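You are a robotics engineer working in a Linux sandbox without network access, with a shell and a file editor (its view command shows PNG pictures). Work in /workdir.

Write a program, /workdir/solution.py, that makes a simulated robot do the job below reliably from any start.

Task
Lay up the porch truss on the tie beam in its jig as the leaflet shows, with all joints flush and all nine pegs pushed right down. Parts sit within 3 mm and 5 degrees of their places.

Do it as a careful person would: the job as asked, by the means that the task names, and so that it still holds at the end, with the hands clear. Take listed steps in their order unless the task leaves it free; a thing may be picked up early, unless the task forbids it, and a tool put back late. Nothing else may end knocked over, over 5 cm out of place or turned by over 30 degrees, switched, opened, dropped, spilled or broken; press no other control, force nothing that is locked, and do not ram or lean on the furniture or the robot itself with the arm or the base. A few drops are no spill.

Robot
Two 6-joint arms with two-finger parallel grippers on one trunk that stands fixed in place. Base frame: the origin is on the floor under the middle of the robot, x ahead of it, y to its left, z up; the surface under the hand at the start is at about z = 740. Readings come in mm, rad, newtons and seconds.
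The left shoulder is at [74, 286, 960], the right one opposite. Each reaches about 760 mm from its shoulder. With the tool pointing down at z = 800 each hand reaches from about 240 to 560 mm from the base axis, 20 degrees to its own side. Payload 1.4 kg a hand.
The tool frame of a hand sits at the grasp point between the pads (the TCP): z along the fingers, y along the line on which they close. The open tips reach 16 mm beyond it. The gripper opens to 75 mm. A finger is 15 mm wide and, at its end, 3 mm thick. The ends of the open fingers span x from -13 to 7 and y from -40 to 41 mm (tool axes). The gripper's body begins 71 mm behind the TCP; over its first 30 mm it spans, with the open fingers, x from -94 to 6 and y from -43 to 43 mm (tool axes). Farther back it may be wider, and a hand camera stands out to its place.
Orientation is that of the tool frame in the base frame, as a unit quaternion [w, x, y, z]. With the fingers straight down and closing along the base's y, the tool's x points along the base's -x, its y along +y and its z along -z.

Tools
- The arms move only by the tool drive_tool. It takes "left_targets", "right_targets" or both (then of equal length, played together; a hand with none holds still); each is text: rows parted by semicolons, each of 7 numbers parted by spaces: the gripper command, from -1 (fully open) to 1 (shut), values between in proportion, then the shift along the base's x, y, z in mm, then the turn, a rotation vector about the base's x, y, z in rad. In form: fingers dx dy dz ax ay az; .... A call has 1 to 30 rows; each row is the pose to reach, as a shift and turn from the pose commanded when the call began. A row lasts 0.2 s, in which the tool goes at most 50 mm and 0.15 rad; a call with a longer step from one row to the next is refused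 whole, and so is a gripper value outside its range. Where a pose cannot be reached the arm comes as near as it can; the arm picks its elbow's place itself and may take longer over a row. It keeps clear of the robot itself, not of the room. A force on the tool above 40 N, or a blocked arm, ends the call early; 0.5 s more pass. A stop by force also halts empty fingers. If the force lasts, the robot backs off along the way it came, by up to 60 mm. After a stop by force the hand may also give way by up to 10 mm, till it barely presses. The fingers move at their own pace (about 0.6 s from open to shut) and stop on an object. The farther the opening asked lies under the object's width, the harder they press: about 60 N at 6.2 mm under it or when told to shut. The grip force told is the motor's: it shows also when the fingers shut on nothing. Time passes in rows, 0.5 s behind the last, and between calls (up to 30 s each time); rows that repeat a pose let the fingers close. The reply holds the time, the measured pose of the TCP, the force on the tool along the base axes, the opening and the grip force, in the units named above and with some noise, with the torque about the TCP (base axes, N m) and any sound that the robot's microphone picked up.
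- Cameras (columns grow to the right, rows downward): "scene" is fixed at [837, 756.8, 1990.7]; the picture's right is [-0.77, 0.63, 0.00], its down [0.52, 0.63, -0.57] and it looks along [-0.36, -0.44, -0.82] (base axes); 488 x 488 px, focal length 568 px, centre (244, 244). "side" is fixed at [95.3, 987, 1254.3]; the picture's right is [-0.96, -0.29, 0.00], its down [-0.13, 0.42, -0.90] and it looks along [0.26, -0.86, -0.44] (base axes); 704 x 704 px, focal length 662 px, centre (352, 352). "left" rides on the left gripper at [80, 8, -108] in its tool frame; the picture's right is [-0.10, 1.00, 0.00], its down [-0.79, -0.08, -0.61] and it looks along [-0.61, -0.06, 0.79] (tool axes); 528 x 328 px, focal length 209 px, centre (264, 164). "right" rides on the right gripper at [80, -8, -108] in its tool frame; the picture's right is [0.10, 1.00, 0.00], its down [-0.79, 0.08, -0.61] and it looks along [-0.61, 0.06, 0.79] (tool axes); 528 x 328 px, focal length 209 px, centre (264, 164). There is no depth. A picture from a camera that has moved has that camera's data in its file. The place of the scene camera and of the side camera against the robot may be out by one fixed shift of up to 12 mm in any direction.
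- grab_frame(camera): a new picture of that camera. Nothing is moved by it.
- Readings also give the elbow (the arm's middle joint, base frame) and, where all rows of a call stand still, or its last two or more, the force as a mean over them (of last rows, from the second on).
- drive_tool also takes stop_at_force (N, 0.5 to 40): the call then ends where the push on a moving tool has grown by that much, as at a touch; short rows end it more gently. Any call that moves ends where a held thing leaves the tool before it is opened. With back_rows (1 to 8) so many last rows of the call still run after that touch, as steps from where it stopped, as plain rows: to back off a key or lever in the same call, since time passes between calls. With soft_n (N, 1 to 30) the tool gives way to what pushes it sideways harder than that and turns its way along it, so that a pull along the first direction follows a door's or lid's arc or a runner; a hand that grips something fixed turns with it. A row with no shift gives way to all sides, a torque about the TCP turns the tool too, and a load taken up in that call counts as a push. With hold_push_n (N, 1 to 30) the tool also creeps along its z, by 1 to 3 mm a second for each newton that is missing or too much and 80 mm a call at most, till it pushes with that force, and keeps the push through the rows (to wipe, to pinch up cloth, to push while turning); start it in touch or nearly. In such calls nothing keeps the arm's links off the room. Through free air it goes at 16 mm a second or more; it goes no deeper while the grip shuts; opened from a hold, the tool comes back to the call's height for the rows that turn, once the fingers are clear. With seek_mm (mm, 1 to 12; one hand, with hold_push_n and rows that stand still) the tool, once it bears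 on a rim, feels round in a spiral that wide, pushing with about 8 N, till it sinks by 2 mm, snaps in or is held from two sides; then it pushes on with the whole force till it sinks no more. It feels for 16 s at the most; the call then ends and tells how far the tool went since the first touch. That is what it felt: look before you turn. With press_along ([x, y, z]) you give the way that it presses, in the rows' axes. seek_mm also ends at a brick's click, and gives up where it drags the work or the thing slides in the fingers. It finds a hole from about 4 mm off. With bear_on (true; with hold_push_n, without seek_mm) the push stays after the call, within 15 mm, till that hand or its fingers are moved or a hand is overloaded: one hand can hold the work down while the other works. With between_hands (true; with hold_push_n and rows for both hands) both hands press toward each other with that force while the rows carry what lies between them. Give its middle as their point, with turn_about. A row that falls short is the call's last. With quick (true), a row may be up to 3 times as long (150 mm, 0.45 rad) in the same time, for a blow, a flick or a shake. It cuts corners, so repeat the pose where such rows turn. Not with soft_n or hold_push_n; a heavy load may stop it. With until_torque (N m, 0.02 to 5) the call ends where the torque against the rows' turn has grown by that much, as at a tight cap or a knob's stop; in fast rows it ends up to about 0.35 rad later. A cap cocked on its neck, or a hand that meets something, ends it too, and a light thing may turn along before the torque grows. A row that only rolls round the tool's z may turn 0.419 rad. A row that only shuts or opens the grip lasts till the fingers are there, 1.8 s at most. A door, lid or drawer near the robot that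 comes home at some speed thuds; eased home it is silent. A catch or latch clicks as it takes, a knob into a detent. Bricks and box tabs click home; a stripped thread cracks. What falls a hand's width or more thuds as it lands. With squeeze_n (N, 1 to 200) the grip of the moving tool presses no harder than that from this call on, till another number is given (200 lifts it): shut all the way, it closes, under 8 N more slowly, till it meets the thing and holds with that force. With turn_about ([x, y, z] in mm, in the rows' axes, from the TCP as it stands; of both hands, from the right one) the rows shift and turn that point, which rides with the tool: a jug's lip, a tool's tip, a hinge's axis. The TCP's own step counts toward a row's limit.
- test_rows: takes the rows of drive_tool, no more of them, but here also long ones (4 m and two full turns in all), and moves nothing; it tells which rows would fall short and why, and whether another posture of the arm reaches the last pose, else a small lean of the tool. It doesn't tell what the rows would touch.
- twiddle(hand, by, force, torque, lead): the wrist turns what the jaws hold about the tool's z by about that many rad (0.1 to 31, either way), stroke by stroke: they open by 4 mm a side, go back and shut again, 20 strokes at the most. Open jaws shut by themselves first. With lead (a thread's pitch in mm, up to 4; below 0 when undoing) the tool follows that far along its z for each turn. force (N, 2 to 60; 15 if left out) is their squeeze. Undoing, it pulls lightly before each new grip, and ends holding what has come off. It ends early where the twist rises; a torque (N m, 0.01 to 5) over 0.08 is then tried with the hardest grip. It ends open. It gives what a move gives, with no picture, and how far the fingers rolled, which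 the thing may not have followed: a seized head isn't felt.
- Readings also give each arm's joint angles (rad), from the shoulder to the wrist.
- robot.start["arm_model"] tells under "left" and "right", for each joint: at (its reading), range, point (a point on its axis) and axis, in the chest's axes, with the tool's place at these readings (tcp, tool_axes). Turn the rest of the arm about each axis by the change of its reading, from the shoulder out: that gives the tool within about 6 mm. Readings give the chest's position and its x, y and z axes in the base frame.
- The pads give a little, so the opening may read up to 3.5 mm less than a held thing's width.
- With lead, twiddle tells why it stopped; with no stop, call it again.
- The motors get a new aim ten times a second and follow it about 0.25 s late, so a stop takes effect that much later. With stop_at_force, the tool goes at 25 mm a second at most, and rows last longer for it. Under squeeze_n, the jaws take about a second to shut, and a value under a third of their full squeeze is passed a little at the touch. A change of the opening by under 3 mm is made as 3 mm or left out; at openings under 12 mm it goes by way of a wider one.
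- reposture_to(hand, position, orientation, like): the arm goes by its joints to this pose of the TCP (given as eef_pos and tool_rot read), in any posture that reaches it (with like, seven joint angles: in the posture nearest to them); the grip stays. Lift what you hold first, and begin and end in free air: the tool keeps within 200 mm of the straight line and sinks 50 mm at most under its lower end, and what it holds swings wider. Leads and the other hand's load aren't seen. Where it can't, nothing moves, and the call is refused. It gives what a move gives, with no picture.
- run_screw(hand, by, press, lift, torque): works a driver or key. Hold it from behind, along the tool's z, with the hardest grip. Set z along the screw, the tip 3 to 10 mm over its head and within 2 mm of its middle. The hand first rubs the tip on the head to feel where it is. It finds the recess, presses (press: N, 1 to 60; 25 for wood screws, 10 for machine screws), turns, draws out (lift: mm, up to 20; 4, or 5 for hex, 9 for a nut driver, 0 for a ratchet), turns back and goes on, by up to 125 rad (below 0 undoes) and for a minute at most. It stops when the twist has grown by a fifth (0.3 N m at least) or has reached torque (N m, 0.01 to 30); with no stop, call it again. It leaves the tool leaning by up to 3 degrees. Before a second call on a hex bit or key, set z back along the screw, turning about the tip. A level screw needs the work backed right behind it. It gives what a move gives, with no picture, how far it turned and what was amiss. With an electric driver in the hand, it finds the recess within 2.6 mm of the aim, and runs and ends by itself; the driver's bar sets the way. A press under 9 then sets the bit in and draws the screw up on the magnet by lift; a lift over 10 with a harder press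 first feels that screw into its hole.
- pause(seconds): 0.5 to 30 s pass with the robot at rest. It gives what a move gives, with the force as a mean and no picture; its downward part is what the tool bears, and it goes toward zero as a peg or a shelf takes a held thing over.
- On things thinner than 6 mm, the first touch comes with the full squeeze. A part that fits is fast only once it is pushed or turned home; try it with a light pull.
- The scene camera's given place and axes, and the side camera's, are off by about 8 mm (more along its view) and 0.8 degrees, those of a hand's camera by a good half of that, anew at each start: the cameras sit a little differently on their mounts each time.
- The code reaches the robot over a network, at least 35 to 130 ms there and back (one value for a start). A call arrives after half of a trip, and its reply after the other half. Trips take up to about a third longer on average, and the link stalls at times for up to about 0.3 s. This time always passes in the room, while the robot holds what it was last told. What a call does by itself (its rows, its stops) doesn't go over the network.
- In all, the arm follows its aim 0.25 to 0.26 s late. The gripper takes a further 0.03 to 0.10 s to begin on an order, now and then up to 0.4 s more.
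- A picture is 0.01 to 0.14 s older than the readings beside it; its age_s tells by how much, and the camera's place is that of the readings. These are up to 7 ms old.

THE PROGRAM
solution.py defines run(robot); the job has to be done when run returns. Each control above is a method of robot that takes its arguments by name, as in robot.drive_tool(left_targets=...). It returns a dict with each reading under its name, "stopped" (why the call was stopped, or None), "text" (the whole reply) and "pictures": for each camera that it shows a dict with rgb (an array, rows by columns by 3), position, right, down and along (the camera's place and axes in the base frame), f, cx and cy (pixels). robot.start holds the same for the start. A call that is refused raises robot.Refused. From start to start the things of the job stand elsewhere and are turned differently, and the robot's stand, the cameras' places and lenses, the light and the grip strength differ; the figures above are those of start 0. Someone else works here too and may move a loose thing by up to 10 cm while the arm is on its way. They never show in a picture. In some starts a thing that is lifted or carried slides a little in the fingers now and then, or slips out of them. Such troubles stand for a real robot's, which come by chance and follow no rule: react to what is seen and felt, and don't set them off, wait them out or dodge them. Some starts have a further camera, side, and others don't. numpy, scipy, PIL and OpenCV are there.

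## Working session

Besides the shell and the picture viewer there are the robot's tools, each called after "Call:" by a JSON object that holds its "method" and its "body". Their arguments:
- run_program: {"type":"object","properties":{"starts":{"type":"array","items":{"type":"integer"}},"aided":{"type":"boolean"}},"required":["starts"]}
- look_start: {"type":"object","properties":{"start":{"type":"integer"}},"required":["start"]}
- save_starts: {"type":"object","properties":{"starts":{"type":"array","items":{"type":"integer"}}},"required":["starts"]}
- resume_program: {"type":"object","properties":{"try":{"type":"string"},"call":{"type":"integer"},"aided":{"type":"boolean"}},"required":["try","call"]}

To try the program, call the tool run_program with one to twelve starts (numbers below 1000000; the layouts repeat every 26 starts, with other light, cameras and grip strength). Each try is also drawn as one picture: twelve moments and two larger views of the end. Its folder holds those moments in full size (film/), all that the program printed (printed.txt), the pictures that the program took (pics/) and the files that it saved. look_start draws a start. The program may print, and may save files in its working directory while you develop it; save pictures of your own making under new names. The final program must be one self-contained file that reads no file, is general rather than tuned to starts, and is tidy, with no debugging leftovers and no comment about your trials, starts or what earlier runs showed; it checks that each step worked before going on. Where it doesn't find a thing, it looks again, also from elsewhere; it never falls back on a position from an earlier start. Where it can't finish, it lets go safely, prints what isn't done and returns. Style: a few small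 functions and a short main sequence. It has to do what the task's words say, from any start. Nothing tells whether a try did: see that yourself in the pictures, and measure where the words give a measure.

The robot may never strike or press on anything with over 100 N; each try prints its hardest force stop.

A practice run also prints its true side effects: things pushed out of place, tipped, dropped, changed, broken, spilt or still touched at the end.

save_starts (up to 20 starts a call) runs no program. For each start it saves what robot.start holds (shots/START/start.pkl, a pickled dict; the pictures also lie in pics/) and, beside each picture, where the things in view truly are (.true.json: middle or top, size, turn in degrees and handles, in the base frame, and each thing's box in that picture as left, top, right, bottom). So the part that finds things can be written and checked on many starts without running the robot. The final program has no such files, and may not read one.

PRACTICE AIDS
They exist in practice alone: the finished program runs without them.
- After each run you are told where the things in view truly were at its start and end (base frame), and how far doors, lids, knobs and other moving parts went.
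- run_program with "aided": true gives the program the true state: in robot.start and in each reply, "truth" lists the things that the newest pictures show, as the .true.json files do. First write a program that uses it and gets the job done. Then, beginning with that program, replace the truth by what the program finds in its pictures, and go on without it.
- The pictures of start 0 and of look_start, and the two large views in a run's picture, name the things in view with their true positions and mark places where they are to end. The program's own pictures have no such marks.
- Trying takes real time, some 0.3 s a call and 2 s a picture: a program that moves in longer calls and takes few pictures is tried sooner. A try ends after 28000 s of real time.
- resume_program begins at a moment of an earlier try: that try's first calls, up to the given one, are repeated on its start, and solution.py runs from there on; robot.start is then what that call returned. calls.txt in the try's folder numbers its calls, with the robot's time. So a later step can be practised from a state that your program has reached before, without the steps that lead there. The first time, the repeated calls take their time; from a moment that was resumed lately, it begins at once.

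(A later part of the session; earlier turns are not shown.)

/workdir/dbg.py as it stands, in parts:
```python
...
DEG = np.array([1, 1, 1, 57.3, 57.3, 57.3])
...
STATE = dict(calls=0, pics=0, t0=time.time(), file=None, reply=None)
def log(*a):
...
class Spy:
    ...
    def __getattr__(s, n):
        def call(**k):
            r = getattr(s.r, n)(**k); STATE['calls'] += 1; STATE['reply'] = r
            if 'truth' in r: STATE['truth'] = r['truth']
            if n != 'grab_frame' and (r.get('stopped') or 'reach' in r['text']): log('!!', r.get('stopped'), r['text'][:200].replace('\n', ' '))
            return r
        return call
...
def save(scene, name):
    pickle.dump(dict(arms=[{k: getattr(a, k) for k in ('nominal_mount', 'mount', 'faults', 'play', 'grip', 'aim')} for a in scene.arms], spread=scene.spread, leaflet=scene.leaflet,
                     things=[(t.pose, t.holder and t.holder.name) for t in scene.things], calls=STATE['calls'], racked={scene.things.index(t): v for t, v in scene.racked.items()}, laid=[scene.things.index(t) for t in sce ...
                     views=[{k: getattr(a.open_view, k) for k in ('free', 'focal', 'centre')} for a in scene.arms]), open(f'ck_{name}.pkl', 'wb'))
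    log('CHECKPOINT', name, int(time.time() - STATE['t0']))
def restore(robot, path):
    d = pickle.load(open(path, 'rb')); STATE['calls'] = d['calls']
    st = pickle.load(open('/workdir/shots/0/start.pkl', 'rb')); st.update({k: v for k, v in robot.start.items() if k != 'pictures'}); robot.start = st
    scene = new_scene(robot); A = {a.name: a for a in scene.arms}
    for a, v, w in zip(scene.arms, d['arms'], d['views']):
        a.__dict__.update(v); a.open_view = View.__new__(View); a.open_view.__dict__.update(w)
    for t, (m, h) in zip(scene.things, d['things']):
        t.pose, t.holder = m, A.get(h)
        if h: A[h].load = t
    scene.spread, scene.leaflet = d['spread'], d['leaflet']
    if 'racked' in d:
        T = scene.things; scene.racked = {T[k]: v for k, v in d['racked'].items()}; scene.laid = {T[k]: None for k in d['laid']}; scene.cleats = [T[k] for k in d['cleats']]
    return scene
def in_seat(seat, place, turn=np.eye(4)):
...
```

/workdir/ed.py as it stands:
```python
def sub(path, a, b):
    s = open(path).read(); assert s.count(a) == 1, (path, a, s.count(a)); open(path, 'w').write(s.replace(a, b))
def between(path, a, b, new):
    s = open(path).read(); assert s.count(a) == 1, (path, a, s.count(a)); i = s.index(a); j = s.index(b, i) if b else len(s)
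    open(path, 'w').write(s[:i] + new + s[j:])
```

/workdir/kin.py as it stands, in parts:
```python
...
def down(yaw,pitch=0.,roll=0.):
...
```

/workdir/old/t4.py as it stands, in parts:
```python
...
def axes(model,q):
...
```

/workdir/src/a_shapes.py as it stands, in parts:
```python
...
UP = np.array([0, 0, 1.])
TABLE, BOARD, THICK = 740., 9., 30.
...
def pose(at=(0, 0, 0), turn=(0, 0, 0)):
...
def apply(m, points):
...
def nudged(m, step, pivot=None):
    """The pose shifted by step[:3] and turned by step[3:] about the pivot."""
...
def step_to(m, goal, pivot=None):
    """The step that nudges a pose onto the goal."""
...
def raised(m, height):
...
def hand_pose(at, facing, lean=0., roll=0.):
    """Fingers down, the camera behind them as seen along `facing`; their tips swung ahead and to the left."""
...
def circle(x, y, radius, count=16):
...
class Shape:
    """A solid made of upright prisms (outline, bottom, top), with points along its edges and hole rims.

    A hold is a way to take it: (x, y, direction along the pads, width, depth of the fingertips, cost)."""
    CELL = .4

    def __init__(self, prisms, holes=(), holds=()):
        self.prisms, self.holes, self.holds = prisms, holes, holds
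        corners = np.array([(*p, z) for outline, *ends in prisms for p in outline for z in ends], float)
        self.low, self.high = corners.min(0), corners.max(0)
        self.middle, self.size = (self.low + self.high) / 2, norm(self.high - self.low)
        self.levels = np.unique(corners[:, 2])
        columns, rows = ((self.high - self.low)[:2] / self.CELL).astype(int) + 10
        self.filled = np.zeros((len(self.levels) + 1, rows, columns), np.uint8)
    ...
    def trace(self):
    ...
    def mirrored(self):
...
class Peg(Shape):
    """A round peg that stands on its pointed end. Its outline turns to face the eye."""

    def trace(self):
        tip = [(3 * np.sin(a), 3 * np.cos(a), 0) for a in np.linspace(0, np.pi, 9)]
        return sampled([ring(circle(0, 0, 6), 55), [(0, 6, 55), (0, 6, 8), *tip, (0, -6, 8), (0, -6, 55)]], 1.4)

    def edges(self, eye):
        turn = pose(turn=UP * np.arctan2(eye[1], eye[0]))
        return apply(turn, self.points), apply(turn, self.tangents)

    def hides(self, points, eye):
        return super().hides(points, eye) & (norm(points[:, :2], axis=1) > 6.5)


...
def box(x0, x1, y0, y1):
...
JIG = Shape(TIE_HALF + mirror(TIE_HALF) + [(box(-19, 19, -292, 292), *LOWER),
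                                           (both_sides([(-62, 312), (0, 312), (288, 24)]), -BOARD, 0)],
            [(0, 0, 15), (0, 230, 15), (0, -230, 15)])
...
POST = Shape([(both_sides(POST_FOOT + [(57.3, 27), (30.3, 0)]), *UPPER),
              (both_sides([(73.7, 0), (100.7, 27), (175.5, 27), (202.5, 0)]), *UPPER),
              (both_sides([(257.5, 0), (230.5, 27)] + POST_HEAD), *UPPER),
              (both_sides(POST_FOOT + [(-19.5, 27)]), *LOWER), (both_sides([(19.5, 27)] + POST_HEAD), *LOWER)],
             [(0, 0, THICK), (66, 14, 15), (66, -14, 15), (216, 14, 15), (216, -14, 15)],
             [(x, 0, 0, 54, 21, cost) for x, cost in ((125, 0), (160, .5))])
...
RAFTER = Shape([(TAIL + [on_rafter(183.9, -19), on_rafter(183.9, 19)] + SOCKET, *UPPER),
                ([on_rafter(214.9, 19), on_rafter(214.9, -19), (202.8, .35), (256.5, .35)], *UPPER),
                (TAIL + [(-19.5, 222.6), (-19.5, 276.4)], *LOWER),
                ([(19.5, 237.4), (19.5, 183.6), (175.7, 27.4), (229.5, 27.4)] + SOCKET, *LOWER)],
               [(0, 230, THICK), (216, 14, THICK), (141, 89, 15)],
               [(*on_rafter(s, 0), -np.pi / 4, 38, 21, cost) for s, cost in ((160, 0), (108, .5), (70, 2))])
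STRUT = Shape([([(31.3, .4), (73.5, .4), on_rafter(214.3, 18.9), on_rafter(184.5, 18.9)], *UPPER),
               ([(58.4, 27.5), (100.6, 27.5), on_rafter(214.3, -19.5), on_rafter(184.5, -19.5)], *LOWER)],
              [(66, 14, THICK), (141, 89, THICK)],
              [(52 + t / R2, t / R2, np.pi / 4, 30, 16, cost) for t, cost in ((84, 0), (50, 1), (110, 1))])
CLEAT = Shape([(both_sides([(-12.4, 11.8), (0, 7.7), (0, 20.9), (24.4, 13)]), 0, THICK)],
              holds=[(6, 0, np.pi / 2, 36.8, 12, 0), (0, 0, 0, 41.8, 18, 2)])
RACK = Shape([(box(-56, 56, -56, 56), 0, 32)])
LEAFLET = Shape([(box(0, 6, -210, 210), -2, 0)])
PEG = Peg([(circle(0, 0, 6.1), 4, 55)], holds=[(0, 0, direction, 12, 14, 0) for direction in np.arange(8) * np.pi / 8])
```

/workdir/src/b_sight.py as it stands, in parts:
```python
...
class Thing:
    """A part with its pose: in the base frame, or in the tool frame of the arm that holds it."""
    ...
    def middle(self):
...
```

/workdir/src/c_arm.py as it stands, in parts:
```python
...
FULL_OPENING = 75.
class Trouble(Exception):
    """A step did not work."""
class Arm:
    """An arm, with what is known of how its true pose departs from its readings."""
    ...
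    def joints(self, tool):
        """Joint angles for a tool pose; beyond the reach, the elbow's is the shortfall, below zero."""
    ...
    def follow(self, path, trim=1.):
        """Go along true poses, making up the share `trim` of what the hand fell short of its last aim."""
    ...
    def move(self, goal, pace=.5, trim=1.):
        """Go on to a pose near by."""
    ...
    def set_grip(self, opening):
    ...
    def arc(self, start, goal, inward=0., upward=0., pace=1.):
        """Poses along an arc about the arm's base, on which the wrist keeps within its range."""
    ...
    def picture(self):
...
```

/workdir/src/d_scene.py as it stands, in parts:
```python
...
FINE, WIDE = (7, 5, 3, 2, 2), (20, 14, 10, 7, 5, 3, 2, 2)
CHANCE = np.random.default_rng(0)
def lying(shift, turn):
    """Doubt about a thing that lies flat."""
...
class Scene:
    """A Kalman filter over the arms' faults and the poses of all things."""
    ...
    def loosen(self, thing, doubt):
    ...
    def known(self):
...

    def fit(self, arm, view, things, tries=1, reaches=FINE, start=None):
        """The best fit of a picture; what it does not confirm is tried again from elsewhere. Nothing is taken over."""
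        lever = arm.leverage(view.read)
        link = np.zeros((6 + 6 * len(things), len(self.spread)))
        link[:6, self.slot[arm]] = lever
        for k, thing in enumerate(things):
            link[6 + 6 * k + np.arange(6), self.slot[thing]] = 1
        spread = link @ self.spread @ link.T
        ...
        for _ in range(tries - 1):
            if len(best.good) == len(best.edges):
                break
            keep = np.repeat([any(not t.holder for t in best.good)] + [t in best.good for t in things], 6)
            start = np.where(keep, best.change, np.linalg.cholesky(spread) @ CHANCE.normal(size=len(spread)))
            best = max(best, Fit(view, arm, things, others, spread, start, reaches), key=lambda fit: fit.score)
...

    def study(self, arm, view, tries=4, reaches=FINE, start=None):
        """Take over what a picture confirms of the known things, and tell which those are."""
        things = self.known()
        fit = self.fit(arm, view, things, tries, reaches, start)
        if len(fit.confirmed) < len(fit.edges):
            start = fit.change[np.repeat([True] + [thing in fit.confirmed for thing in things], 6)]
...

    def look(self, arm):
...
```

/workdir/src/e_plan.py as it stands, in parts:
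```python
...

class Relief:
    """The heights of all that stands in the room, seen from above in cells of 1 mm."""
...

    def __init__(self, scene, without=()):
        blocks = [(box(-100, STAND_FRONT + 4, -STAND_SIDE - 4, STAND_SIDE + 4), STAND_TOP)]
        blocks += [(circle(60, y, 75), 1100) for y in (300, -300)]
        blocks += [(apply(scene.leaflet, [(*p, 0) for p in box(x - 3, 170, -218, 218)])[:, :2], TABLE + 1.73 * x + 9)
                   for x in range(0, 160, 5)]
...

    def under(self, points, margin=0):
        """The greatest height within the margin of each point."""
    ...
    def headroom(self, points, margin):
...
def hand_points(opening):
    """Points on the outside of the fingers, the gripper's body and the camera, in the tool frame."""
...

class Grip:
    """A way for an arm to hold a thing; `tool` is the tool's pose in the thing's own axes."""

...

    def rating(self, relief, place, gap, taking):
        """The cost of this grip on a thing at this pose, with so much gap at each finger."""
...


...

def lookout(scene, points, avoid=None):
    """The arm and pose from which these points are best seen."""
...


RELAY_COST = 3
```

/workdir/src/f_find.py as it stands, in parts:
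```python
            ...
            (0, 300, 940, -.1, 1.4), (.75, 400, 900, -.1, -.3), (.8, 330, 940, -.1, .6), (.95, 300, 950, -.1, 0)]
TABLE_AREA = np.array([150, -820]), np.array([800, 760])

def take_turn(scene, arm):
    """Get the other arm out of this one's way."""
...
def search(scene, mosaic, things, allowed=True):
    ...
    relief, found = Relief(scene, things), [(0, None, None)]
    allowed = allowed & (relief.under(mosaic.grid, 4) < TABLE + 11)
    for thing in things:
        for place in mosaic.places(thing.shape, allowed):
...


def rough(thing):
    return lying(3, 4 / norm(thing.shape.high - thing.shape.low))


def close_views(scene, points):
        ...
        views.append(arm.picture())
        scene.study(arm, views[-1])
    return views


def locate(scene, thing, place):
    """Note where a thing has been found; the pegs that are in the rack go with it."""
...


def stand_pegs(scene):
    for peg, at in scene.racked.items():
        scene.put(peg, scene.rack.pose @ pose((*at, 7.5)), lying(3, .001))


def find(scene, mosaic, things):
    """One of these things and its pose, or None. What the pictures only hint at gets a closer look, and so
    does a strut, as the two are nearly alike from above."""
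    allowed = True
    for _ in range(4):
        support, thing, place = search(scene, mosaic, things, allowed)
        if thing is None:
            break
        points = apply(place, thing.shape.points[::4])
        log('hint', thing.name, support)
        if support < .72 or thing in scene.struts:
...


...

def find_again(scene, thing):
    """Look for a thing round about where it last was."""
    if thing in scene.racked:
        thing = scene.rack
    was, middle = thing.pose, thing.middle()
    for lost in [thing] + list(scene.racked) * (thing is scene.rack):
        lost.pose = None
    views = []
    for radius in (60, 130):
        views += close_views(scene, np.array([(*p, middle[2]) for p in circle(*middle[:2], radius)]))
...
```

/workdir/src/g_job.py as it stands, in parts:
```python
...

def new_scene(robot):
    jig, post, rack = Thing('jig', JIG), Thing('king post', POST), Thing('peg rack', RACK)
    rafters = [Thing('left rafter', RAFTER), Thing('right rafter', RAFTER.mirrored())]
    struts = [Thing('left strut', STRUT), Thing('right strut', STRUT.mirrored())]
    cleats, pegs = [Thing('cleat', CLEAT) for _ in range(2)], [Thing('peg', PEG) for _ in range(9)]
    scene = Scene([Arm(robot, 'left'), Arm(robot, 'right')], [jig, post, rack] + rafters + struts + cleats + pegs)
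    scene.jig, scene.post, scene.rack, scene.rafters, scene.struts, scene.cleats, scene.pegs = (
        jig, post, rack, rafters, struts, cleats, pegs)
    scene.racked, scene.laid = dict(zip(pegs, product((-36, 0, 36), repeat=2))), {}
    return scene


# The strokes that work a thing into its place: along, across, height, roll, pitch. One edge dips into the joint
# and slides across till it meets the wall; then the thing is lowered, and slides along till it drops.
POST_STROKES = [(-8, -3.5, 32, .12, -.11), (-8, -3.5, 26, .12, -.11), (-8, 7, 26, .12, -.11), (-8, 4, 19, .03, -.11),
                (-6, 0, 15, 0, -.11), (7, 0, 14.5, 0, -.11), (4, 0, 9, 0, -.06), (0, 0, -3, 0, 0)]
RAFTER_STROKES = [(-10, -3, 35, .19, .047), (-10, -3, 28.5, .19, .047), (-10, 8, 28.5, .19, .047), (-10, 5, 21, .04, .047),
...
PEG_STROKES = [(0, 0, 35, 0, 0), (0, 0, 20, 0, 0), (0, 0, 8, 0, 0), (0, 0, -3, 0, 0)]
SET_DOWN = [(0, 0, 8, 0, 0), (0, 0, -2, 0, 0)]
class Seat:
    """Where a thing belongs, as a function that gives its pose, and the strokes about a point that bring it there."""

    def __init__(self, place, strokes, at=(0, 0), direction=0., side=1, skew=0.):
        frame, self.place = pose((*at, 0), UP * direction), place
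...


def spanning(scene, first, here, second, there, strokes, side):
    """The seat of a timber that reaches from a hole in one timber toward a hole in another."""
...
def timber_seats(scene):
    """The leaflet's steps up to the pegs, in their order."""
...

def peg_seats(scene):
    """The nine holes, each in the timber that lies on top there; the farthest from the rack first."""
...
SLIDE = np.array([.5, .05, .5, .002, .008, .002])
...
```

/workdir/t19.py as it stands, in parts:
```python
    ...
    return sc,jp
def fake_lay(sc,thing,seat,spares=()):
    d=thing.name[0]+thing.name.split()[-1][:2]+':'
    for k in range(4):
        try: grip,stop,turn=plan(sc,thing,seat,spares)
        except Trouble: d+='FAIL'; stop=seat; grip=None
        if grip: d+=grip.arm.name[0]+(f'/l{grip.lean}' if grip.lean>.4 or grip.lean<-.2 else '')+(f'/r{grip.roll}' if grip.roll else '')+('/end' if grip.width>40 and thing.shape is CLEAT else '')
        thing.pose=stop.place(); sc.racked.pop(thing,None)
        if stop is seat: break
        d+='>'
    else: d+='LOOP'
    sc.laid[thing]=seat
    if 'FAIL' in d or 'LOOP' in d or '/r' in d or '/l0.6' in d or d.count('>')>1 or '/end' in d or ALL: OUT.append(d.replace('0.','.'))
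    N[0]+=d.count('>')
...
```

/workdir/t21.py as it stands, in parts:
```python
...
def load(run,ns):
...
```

```bash
cd /workdir; cp -r src old/src_021; python - <<'EOF'
from ed import *
A='src/a_shapes.py'
sub(A, "    CELL = .4\n", "    CELL, turns, rolls = .4, [np.eye(4)], (0, .17, -.17, .34, -.34)\n")
sub(A, '''Its outline turns to face the eye."""
''', '''Its outline turns to face the eye."""
    turns, rolls = [pose(turn=UP * k * np.pi / 8) for k in range(16)], (0,)
''')
sub(A, "holds=[(0, 0, direction, 12, 14, 0) for direction in np.arange(8) * np.pi / 8])", "holds=[(0, 0, 0, 12, 14, 0)])")
E='src/e_plan.py'
sub(E, "        blocks += [(circle(60, y, 75), 1100) for y in (300, -300)]\n",
 "        blocks += [(outline, 1100) for y in (1, -1) for outline in (circle(60, 300 * y, 75), box(-100, 999, 800 * y, 999 * y))]\n")
between(E, "class Grip:", "def lookout(", '''def rating(arm, relief, tool, opening):
    """How awkward a pose of the hand is, near the ends of the joints or near things."""
    slack = min(arm.slack(raised(tool, height)) for height in (0, 60))
    if slack < .01:
        return np.inf
    points = apply(tool, hand_points(round(min(opening, FULL_OPENING))))
    tight = next((cost for margin, room, cost in ((7, 2, 0), (4, 2, .7), (2, 2, 2), (1, -1, LAST_RESORT))
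                  if relief.headroom(points, margin) > room), np.inf)
    return tight + 6 * max(0, .35 - slack) + LAST_RESORT * (slack < .06)


class Grip:
    """A way for an arm to hold a thing. The tool's pose in the thing's axes is `tool`, and `closed` once it is shut."""

    def __init__(self, arm, shape, hold, turned, lean, roll):
        x, y, direction, self.width, depth, cost = hold
        self.arm, self.shape, self.cost = arm, shape, cost + 6 * lean ** 2 + 40 * roll ** 2
        self.lean, self.roll = lean, roll
        tip = np.array([x, y, shape.high[2] - (17 if roll else depth)])
        self.tool, self.closed = (hand_pose(tip, direction + turned, lean, r) @ pose((0, 0, -15)) for r in (roll, 0))

    def taking(self, relief, place):
        """The cost of taking the thing at this pose, and the best turn of the grip about a round thing."""
        return min(((rating(self.arm, relief, place @ turn @ self.tool, self.width + 14) + self.cost / 2, turn)
                    for turn in self.shape.turns), key=cost_of)

    def putting(self, relief, seat):
        return min(seat.cost(self.arm, relief, turn @ self.closed, self.width) for turn in self.shape.turns) + self.cost / 2


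def cost_of(option):
    return option[0]


def resting_places(relief, shape):
    """Level, free places between the two arms, the nearest to both first."""
    feet = shape.points[shape.points[:, 2] == 0]
    feet = (feet[::len(feet) // 12] + shape.middle * (1, 1, 0)) / 2
    for x, y in sorted(product(range(240, 520, 14), range(-150, 151, 14)), key=lambda p: np.hypot(p[0] - 60, abs(p[1]) + 300)):
        for turn in np.arange(16) * np.pi / 8:
            place = pose((x, y, 0), UP * turn) @ pose(-shape.middle * (1, 1, 0))
            floor = relief.under(apply(place, shape.points[::2]), 7).max()
            if floor < TABLE + 42 and relief.under(apply(place, feet), 0).min() > floor - 1:
                yield Seat(lambda place=raised(place, floor): place, SET_DOWN)


def stops_for(scene, thing, relief):
    """Where a thing can be put for the time being."""
    if thing.shape is PEG:
        return [hole for hole in scene.holes + scene.rack_holes if hole not in scene.stood.values()]
    return islice(resting_places(relief, thing.shape), 300)


def plan(scene, thing, seat):
    """The grip to take a thing with, and the seat to bring it to: where no one grip serves, a stop on the way."""
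    relief, shape = Relief(scene, [thing]), thing.shape
    grips = [Grip(arm, shape, *way) for arm in scene.arms
             for way in product(shape.holds, (0,) if shape is PEG else (0, np.pi), LEANS, shape.rolls)]
    takes = {grip: grip.taking(relief, thing.pose)[0] for grip in grips}
    fits = {grip: grip.putting(relief, seat) + grip.cost for grip in grips if grip.cost < 2.5}
    options = [(takes[grip] + fits[grip], grip, seat) for grip in fits]
    firsts, seconds = (sorted((g for g in cost if cost[g] < np.inf), key=cost.get)[:6] for cost in (takes, fits))
    if firsts and seconds and min(map(cost_of, options)) > takes[firsts[0]] + fits[seconds[0]] + RELAY_COST:
        for stop in stops_for(scene, thing, relief):
            cost, grip = min(((takes[grip] + grip.putting(relief, stop), grip) for grip in firsts), key=cost_of)
            if cost < np.inf:
                cost += min(fits[second] + second.taking(relief, stop.place())[0] for second in seconds)
                options.append((cost + RELAY_COST, grip, stop))
    cost, grip, stop = min(options, key=cost_of)
    if cost == np.inf:
        raise Trouble(f'there is no way to bring the {thing.name} to its place')
    turn = grip.taking(relief, thing.pose)[1]
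    grip.tool, grip.closed, grip.total = turn @ grip.tool, turn @ grip.closed, cost
    return grip, stop


def travel(scene, arm, goal):
    """Lift clear, swing over on a way that is free, and come down to the goal. A load gets room to tip in the fingers."""
    relief, start = Relief(scene), arm.tool()
    points = [hand_points(round(opening)) for opening in (arm.opening, max(arm.grip, 12))]
    points = np.vstack(points + [apply(pose(turn=(0, tip, 0)) @ arm.load.pose, arm.load.shape.points[::3])
                                 for tip in (-.17, .17) if arm.load])

    def clear(tool):
        for _ in range(18):
            if relief.headroom(apply(tool, points), 14) > 14 or arm.slack(raised(tool, 5)) < min(.03, arm.slack(tool)):
                break
            tool = raised(tool, 5)
        return tool

    def risk(way):
        path = arm.arc(*ends, *way, pace=.5)
        swept = np.vstack([apply(tool, points) for tool in path])
        room = sum(min(0, relief.headroom(swept, margin) - 5 - margin / 2) / margin ** 2 for margin in (4, 9, 16))
        return -room + 30 * max(0, .03 - min(map(arm.slack, path[::-3]))) + np.hypot(*way) * 1e-5

    ends = clear(start), clear(goal)
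    ways = [(0, 0)] if risk((0, 0)) == 0 else product((0, 50, 110, -50), (0, 25, 55, 100, 150))
    path = arm.arc(*ends, *min(ways, key=risk)) + arm.arc(ends[1], goal, pace=.6)
    if stopped := (ends[0] is not start and arm.move(ends[0], .6, 0)) or arm.follow(path):
        raise Trouble(f'the {arm.name} arm was stopped on its way: {stopped}')


''')
sub(E, "RELAY_COST = 3\n", "")
sub(E, "class Relief:", "LEANS, RELAY_COST, LAST_RESORT = (0, .15, .3, .45, .6, -.15, -.3), 3, 12\n\n\nclass Relief:")
F='src/f_find.py'
sub(F, "np.array([150, -820]), np.array([800, 760])", "np.array([150, -820]), np.array([800, 760])")
sub(F, "    allowed = allowed & (relief.under(mosaic.grid, 4) < TABLE + 11)\n",
 "    allowed = allowed & (relief.under(mosaic.grid, 4) < TABLE + 11) & (abs(mosaic.grid[..., 1]) < 710)\n")
sub(F, "lying(3, 4 / norm(thing.shape.high - thing.shape.low))", "lying(3, 4 / thing.shape.size)")
sub(F, "        scene.study(arm, views[-1])\n", "        scene.study(arm, views[-1], 8, WIDE)\n")
between(F, "def locate(", "def find(", '''def stand_pegs(scene):
    """Pegs that stand in holes go with them."""
    for peg, hole in scene.stood.items():
        if hole.host.pose is None:
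            peg.pose = None
        else:
            scene.put(peg, hole.place(), (2, 2, .5, .001, .001, .001))


def locate(scene, thing, place):
    scene.put(thing, place, rough(thing))
    stand_pegs(scene)


''')
between(F, "def find_again(", "    views = []\n    for radius", '''def find_again(scene, thing):
    """Look for a thing round about where it last was."""
    was, middle, thing.pose = thing.pose, thing.middle(), None
    stand_pegs(scene)
''')
G='src/g_job.py'
between(G, "def new_scene(", "# The strokes", '''def new_scene(robot):
    jig, post, rack = Thing('jig', JIG), Thing('king post', POST), Thing('peg rack', RACK)
    rafters = [Thing('left rafter', RAFTER), Thing('right rafter', RAFTER.mirrored())]
    struts = [Thing('left strut', STRUT), Thing('right strut', STRUT.mirrored())]
    cleats, pegs = [Thing('cleat', CLEAT) for _ in range(2)], [Thing('peg', PEG) for _ in range(9)]
    scene = Scene([Arm(robot, 'left'), Arm(robot, 'right')], [jig, post, rack] + rafters + struts + cleats + pegs)
    scene.jig, scene.post, scene.rack, scene.rafters, scene.struts, scene.cleats, scene.pegs = (
        jig, post, rack, rafters, struts, cleats, pegs)
    scene.holes = [hole_in(timber, at, TABLE + BOARD) for timber in [post] + rafters + struts
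                   for at in timber.shape.holes if at[2] == THICK]
    scene.rack_holes = [hole_in(rack, at, TABLE + 7.5) for at in product((-36, 0, 36), (-36, 0, 36), (32,))]
    scene.stood, scene.laid = dict(zip(pegs, scene.rack_holes)), {}
    return scene


''')
between(G, "    def __init__(self, place, strokes", "def spanning(", '''    def __init__(self, place, strokes, at=(0, 0), direction=0., side=1, skew=0., host=None):
        frame, self.place, self.host = pose((*at, 0), UP * direction), place, host
        self.frame = frame
        self.strokes = [frame @ pose((along, side * across, THICK), UP * side * skew) @ pose(turn=(-side * roll, 0, 0))
                        @ pose((0, 0, height - THICK), (0, pitch, 0)) @ inv(frame)
                        for along, across, height, roll, pitch in strokes]

    def cost(self, arm, relief, tool, width):
        """How awkward the strokes are for a hand that has this pose in the thing's axes."""
        return max(rating(arm, relief, self.place() @ self.strokes[k] @ tool, width + 6) for k in (1, -1))

    def holds(self, thing):
        """Whether the thing lies in this seat, as far as is known."""
        there, here = (apply(place, thing.shape.prisms[0][0][0] + (0,)) for place in (self.place(), thing.place()))
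        return not thing.holder and norm(apply(thing.pose, thing.shape.points) - apply(self.place(), thing.shape.points), axis=1).max() < 4


def hole_in(host, mouth, floor):
    return Seat(lambda: pose((*apply(host.pose, mouth)[:2], floor)), PEG_STROKES, host=host)


''')
between(G, "    def holds(self, thing):", "def hole_in(", '''    def holds(self, thing):
        """Whether the thing lies in this seat, as far as is known."""
        points = thing.shape.points * ((0, 0, 1) if thing.shape is PEG else 1)
        return norm(apply(thing.place(), points) - apply(self.place(), points), axis=1).max() < 4


''')
between(G, "def peg_seats(", None, '''SLIDE, FAR_SLIDE = np.array([.5, .05, .5, .002, .008, .002]), (4, .5, 4, .02, .2, .02)


def watch(scene, arm, thing):
    """Look at a thing that is in the hand or before it; for a peg that stands in a hole, at what it stands in."""
    view, thing = arm.picture(), scene.stood[thing].host if thing in scene.stood else thing
    scene.loosen(thing, SLIDE * bool(thing.holder))
    if thing not in scene.study(arm, view):
        log('  wide look', scene.last.support.get(thing))
        if thing.shape is not PEG or not thing.holder:
            scene.loosen(thing, FAR_SLIDE if thing.holder else 2 * np.array(rough(thing)))
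            if thing not in scene.study(arm, view, 16, WIDE) and not thing.holder:
                raise Trouble(f'the {thing.name} is not where it was')
    stand_pegs(scene)


def close_in(scene, arm, thing, aim, heights):
    """Come down toward aim() step by step, looking before each step."""
    for k, height in enumerate(heights):
        watch(scene, arm, thing)
        if stopped := arm.move(raised(aim(), height), .3, .7 if k else 1):
            raise Trouble(f'the {arm.name} hand was stopped: {stopped}')
    watch(scene, arm, thing)
    log('  off', step_to(aim(), arm.tool()) * DEG, 's', scene.last.support.get(thing), *(('slid', step_to(STATE['held'], thing.pose, np.zeros(3)) * DEG) if thing.holder else ()))


def widest(scene, thing, tool, width):
    """How far the fingers can be open round a thing without touching anything else."""
    relief = Relief(scene, [thing])
    return next((opening for opening in np.minimum(width + np.array([22, 18, 14, 10]), FULL_OPENING)
                 if relief.headroom(apply(tool, hand_points(round(opening))), 4) > 2), width + 7)


def take(scene, thing, grip):
    arm = grip.arm
    take_turn(scene, arm)
    arm.grip = max(widest(scene, thing, thing.pose @ grip.tool, grip.width), grip.width + 14)
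    travel(scene, arm, raised(thing.pose @ grip.tool, 45))
    scene.loosen(thing, lying(1, .005))
    close_in(scene, arm, thing, lambda: thing.pose @ grip.tool, (28, 0))
    arm.set_grip(0)
    log('closed', arm.opening)
    if abs(arm.opening - grip.width + 1) > 4:
        arm.set_grip(min(grip.width + 14, FULL_OPENING))
        raise Trouble(f'the fingers missed the {thing.name}')
    held, pads = inv(grip.closed), np.array([0, 0, 10])
    held = nudged(held, step_to(held, inv(arm.tool()) @ thing.pose, pads) * (1, 0, 1, 0, 1, 0), pads)
    scene.put(thing, arm.tool() @ held, (1, 1.5, 1, .015, .015, .015), arm)
    arm.load = thing
    STATE['held'] = thing.pose
    scene.stood.pop(thing, None)


def make_strokes(scene, arm, seat, aim, bias):
    """Work the held thing in, and tell whether it went down. What has been laid may shift in its joints."""
    for thing in scene.laid:
        scene.loosen(thing, lying(.7, .008))
    for stroke in seat.strokes[1:]:
        tool = raised(aim(stroke), bias * (stroke is not seat.strokes[-1]))
        stopped = arm.move(tool, .15, .5 * (stroke is seat.strokes[1]))
        trace(scene, arm, seat, STATE['turn'], stroke)
        if stopped or arm.tool()[2, 3] > tool[2, 3] + 6:
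            log('STUCK')
            arm.move(raised(arm.tool(), 30), .3, 0)
            return False
    return True


def work_in(scene, arm, seat):
    """Carry the held thing over its seat and into it; where it sticks, look harder and begin again."""
    thing, relief = arm.load, Relief(scene)

    def cost(turn):
        return seat.cost(arm, relief, turn @ inv(thing.pose), arm.opening)

    def aim(stroke=seat.strokes[0]):
        return seat.place() @ stroke @ turn @ inv(thing.pose)

    for k, bias in enumerate((0, -1.5, 1.5, 0)):
        STATE['turn'] = turn = min(CHANCE.permutation(thing.shape.turns), key=cost)
        if cost(turn) == np.inf or arm.opening < 5:
            raise Trouble(f'the {thing.name} has slid in the fingers')
        travel(scene, arm, raised(aim(), 15 + thing.shape.size / 10))
        scene.loosen(thing, (1, .3, 1, .005, .03, .005))
        if k and thing.shape is PEG:
            scene.loosen(thing, FAR_SLIDE)
            scene.study(arm, arm.picture(), 16, WIDE, persist=True)
        close_in(scene, arm, thing, aim, (8, 0))
        if cost(turn) < np.inf and make_strokes(scene, arm, seat, aim, bias) and arm.opening > 5:
            return
    raise Trouble(f'the {thing.name} does not go in')


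def put(scene, arm, seat):
    """Bring the held thing into a seat, let go, and see that it lies there."""
    thing = arm.load
    work_in(scene, arm, seat)
    arm.set_grip(widest(scene, thing, arm.tool(), arm.opening))
    arm.load = None
    scene.put(thing, seat.place(), (1, 1, 1, .01, .01, .015))
    arm.move(raised(arm.tool(), 45), .5, 0)
    seen = thing in scene.look(arm)
    log('SITS', seen, scene.last.support.get(thing), in_seat(seat, thing.pose))
    if thing.shape is PEG:
        scene.stood[thing] = seat
        stand_pegs(scene)
    elif not seen:
        raise Trouble(f'the {thing.name} does not sit right')


def recover(scene, thing):
    """After trouble: set the thing down if it is still in the hand, else find it again."""
    arm = thing.holder
    if arm and arm.opening > 5:
        relief = Relief(scene)
        for stop in stops_for(scene, thing, relief):
            if any(stop.cost(arm, relief, turn @ inv(thing.pose), arm.opening) < 2 for turn in thing.shape.turns):
                return put(scene, arm, stop)
        raise Trouble(f'there is no place to set the {thing.name} down')
    if arm:
        scene.put(thing, thing.place(), rough(thing))
        arm.load = None
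    find_again(scene, scene.stood[thing].host if thing in scene.stood else thing)


def lay(scene, thing, seat):
    """Bring a thing into its seat, by way of a stop where no one grip serves."""
    trouble = None
    for _ in range(8):
        try:
            if trouble:
                recover(scene, thing)
            trouble = None
            if not seat.holds(thing):
                grip, stop = plan(scene, thing, seat)
                log('==', thing.name, grip.arm.name, grip.width, grip.lean, grip.roll, stop is seat, stop.place()[:3, 3], grip.total)
                take(scene, thing, grip)
                put(scene, grip.arm, stop)
            if seat.holds(thing):
                scene.laid[thing] = seat
                save(scene, len(scene.laid))
                return
        except Trouble as error:
            trouble = error
            log('TROUBLE', trouble, [arm.opening for arm in scene.arms])
    raise Trouble(f'the {thing.name} could not be laid')


def build(scene):
    for thing, seat in timber_seats(scene):
        if thing not in scene.laid:
            lay(scene, thing, seat)
    for hole in sorted(scene.holes, key=lambda hole: -abs(hole.place()[1, 3] - scene.rack.pose[1, 3])):
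        if hole not in scene.laid.values():
            pegs = [peg for peg in scene.pegs if peg not in scene.laid]
            lay(scene, max(pegs, key=lambda peg: min(norm(peg.pose[:2, 3] - arm.base[:2]) for arm in scene.arms)), hole)
    for arm in scene.arms:
        take_turn(scene, arm)
''')
D='src/d_scene.py'
sub(D, "def fit(self, arm, view, things, tries=1, reaches=FINE, start=None):", "def fit(self, arm, view, things, tries=1, reaches=FINE, start=None, persist=False):")
sub(D, '''            if len(best.good) == len(best.edges):
                break
            keep = np.repeat([any(not t.holder for t in best.good)] + [t in best.good for t in things], 6)
''', '''            settled = [thing for thing in best.good if not (persist and thing.holder)]
            if len(settled) == len(best.edges):
                break
            keep = np.repeat([any(not t.holder for t in settled)] + [t in settled for t in things], 6)
''')
sub(D, "def study(self, arm, view, tries=4, reaches=FINE, start=None):", "def study(self, arm, view, tries=4, reaches=FINE, start=None, persist=False):")
sub(D, "fit = self.fit(arm, view, things, tries, reaches, start)\n", "fit = self.fit(arm, view, things, tries, reaches, start, persist)\n")
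sub('dbg.py', "racked={scene.things.index(t): v for t, v in scene.racked.items()}, laid=[scene.things.index(t) for t in scene.laid]", "stood={scene.things.index(t): (scene.holes + scene.rack_holes).index(v) for t, v in scene.stood.items()}, laid=[scene.things.index(t) for t in scene.laid]")
between('dbg.py', "    if 'racked' in d:", "    return scene", "    T = scene.things; scene.stood = {T[k]: (scene.holes + scene.rack_holes)[v] for k, v in d['stood'].items()}; scene.laid = {T[k]: scene.stood.get(T[k]) for k in d['laid']}; scene.cleats = [T[k] for k in d['cleats']]\n")
sub('dbg.py', "r['text'][:200].replace('\\n', ' ')", "[l for l in r['text'].split('\\n') if not l.startswith(('left_', 'right_', 'chest', 'time'))]")
s=open('t19.py').read()
s=s.replace("def fake_lay(sc,thing,seat,spares=()):","def fake_lay(sc,thing,seat):").replace("grip,stop,turn=plan(sc,thing,seat,spares)","grip,stop=plan(sc,thing,seat)").replace("thing.pose=stop.place(); sc.racked.pop(thing,None)","thing.pose=stop.place()\n        if thing.shape is PEG: sc.stood[thing]=stop\n        if grip and grip.total>11: d+='/COST%.0f'%grip.total").replace("or '/end' in d","or '/end' in d or 'COST' in d")
open('t19.py','w').write(s)
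EOF
for seed in 0; do (SEED=$seed OMP_NUM_THREADS=1 python t19.py $(seq 0 12) > /tmp/a.txt 2>&1 &  SEED=$seed OMP_NUM_THREADS=1 python t19.py $(seq 13 25) > /tmp/b.txt 2>&1; wait); cat /tmp/a.txt /tmp/b.txt | sed 's/([^)]*) relays//' | tr '\n' '|'; echo; done; ./build.sh x4.py
```

```text
0  3  18s|1  1  12s|2  3  18s|3  1  16s|4  3 ppe:r/l.6 20s|5  5  26s|6  3  20s|7  1 ccl:l/l.6>r ppe:r/l.6 13s|8  3 rst:r/l.6>r 19s|9  1 lst:r/r-.17 11s|10  1 ccl:l/l.45/r.17>r 15s|11  4 lra:l/r-.34>r 20s|12  1 lst:r/r.17 12s|13  2 ppe:r/l.6 ppe:r/l.6 17s|14  4  21s|15  2  14s|16  2 ccl:l/l-.3/r.17>r 14s|17  1  13s|18  7 lra:l/r-.17 25s|19  1  12s|20  2 lra:l/r-.17 15s|21  1  13s|22  1 ccl:r/r.17>r 12s|23  2 ccl:l/r.17>r 15s|24  3 rra:r/r.17 lst:r/l.6/r-.17>r 16s|25  1  11s|
```

```bash
cd /workdir && ls && wc -l src/* solution.py && cat build.sh x4.py g.sh l.sh
```

```text
__pycache__
ba.py
build.sh
calib.pkl
dbg.py
dbgtools.py
dev.py
ed.py
exp_head.py
fing.pkl
fing.py
g.sh
geo.py
kin.py
l.sh
old
pics
rect.py
replay.py
runs
sets3.pkl
sheet.py
shots
show.py
solution.py
src
start0
t10.py
t11.py
t12.py
t13.py
t14.py
t15.py
t16.py
t17.py
t18.py
t19.py
t20.py
t21.py
t22.py
t23.py
t24.py
t25.py
t26.py
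t6.py
t7.py
t8.py
t9.py
v
vw.py
x1.py
x2.py
x3.py
x4.py
x5.py
x_survey.py
   196 src/a_shapes.py
   223 src/b_sight.py
   130 src/c_arm.py
    97 src/d_scene.py
   168 src/e_plan.py
   142 src/f_find.py
   238 src/g_job.py
  1267 solution.py
  2461 total
#!/bin/bash
cd /workdir; cat src/[a-z]_*.py dbg.py "$1" > solution.py; python -m py_compile solution.py
def experiment(robot):
    scene = new_scene(robot)
    survey(scene); save(scene, 0)
    build(scene); log('ALL DONE'); print('ALL DONE')
#!/bin/bash
# digest of the odd events of a run
cd /workdir; for d in runs/$1_start*; do echo -n "${d#runs/}: "; awk '/==/{n=$3 $4; sub(/(left|right)$/,"",n)} /STUCK/{printf "STUCK(%s) ",n} /TROUBLE|wide|again|!!|Error|Refused|Trouble/{printf "%s | ",substr($0,1,90)} /SITS False/{if(n!="peg")printf "%s | ",substr($0,1,30)} /ALL DONE/{printf "DONE"} END{print ""}' $d/log.txt; done
#!/bin/bash
cd /workdir; d=$(ls -d runs/* | tail -1); echo $d; cat $d/log.txt
```

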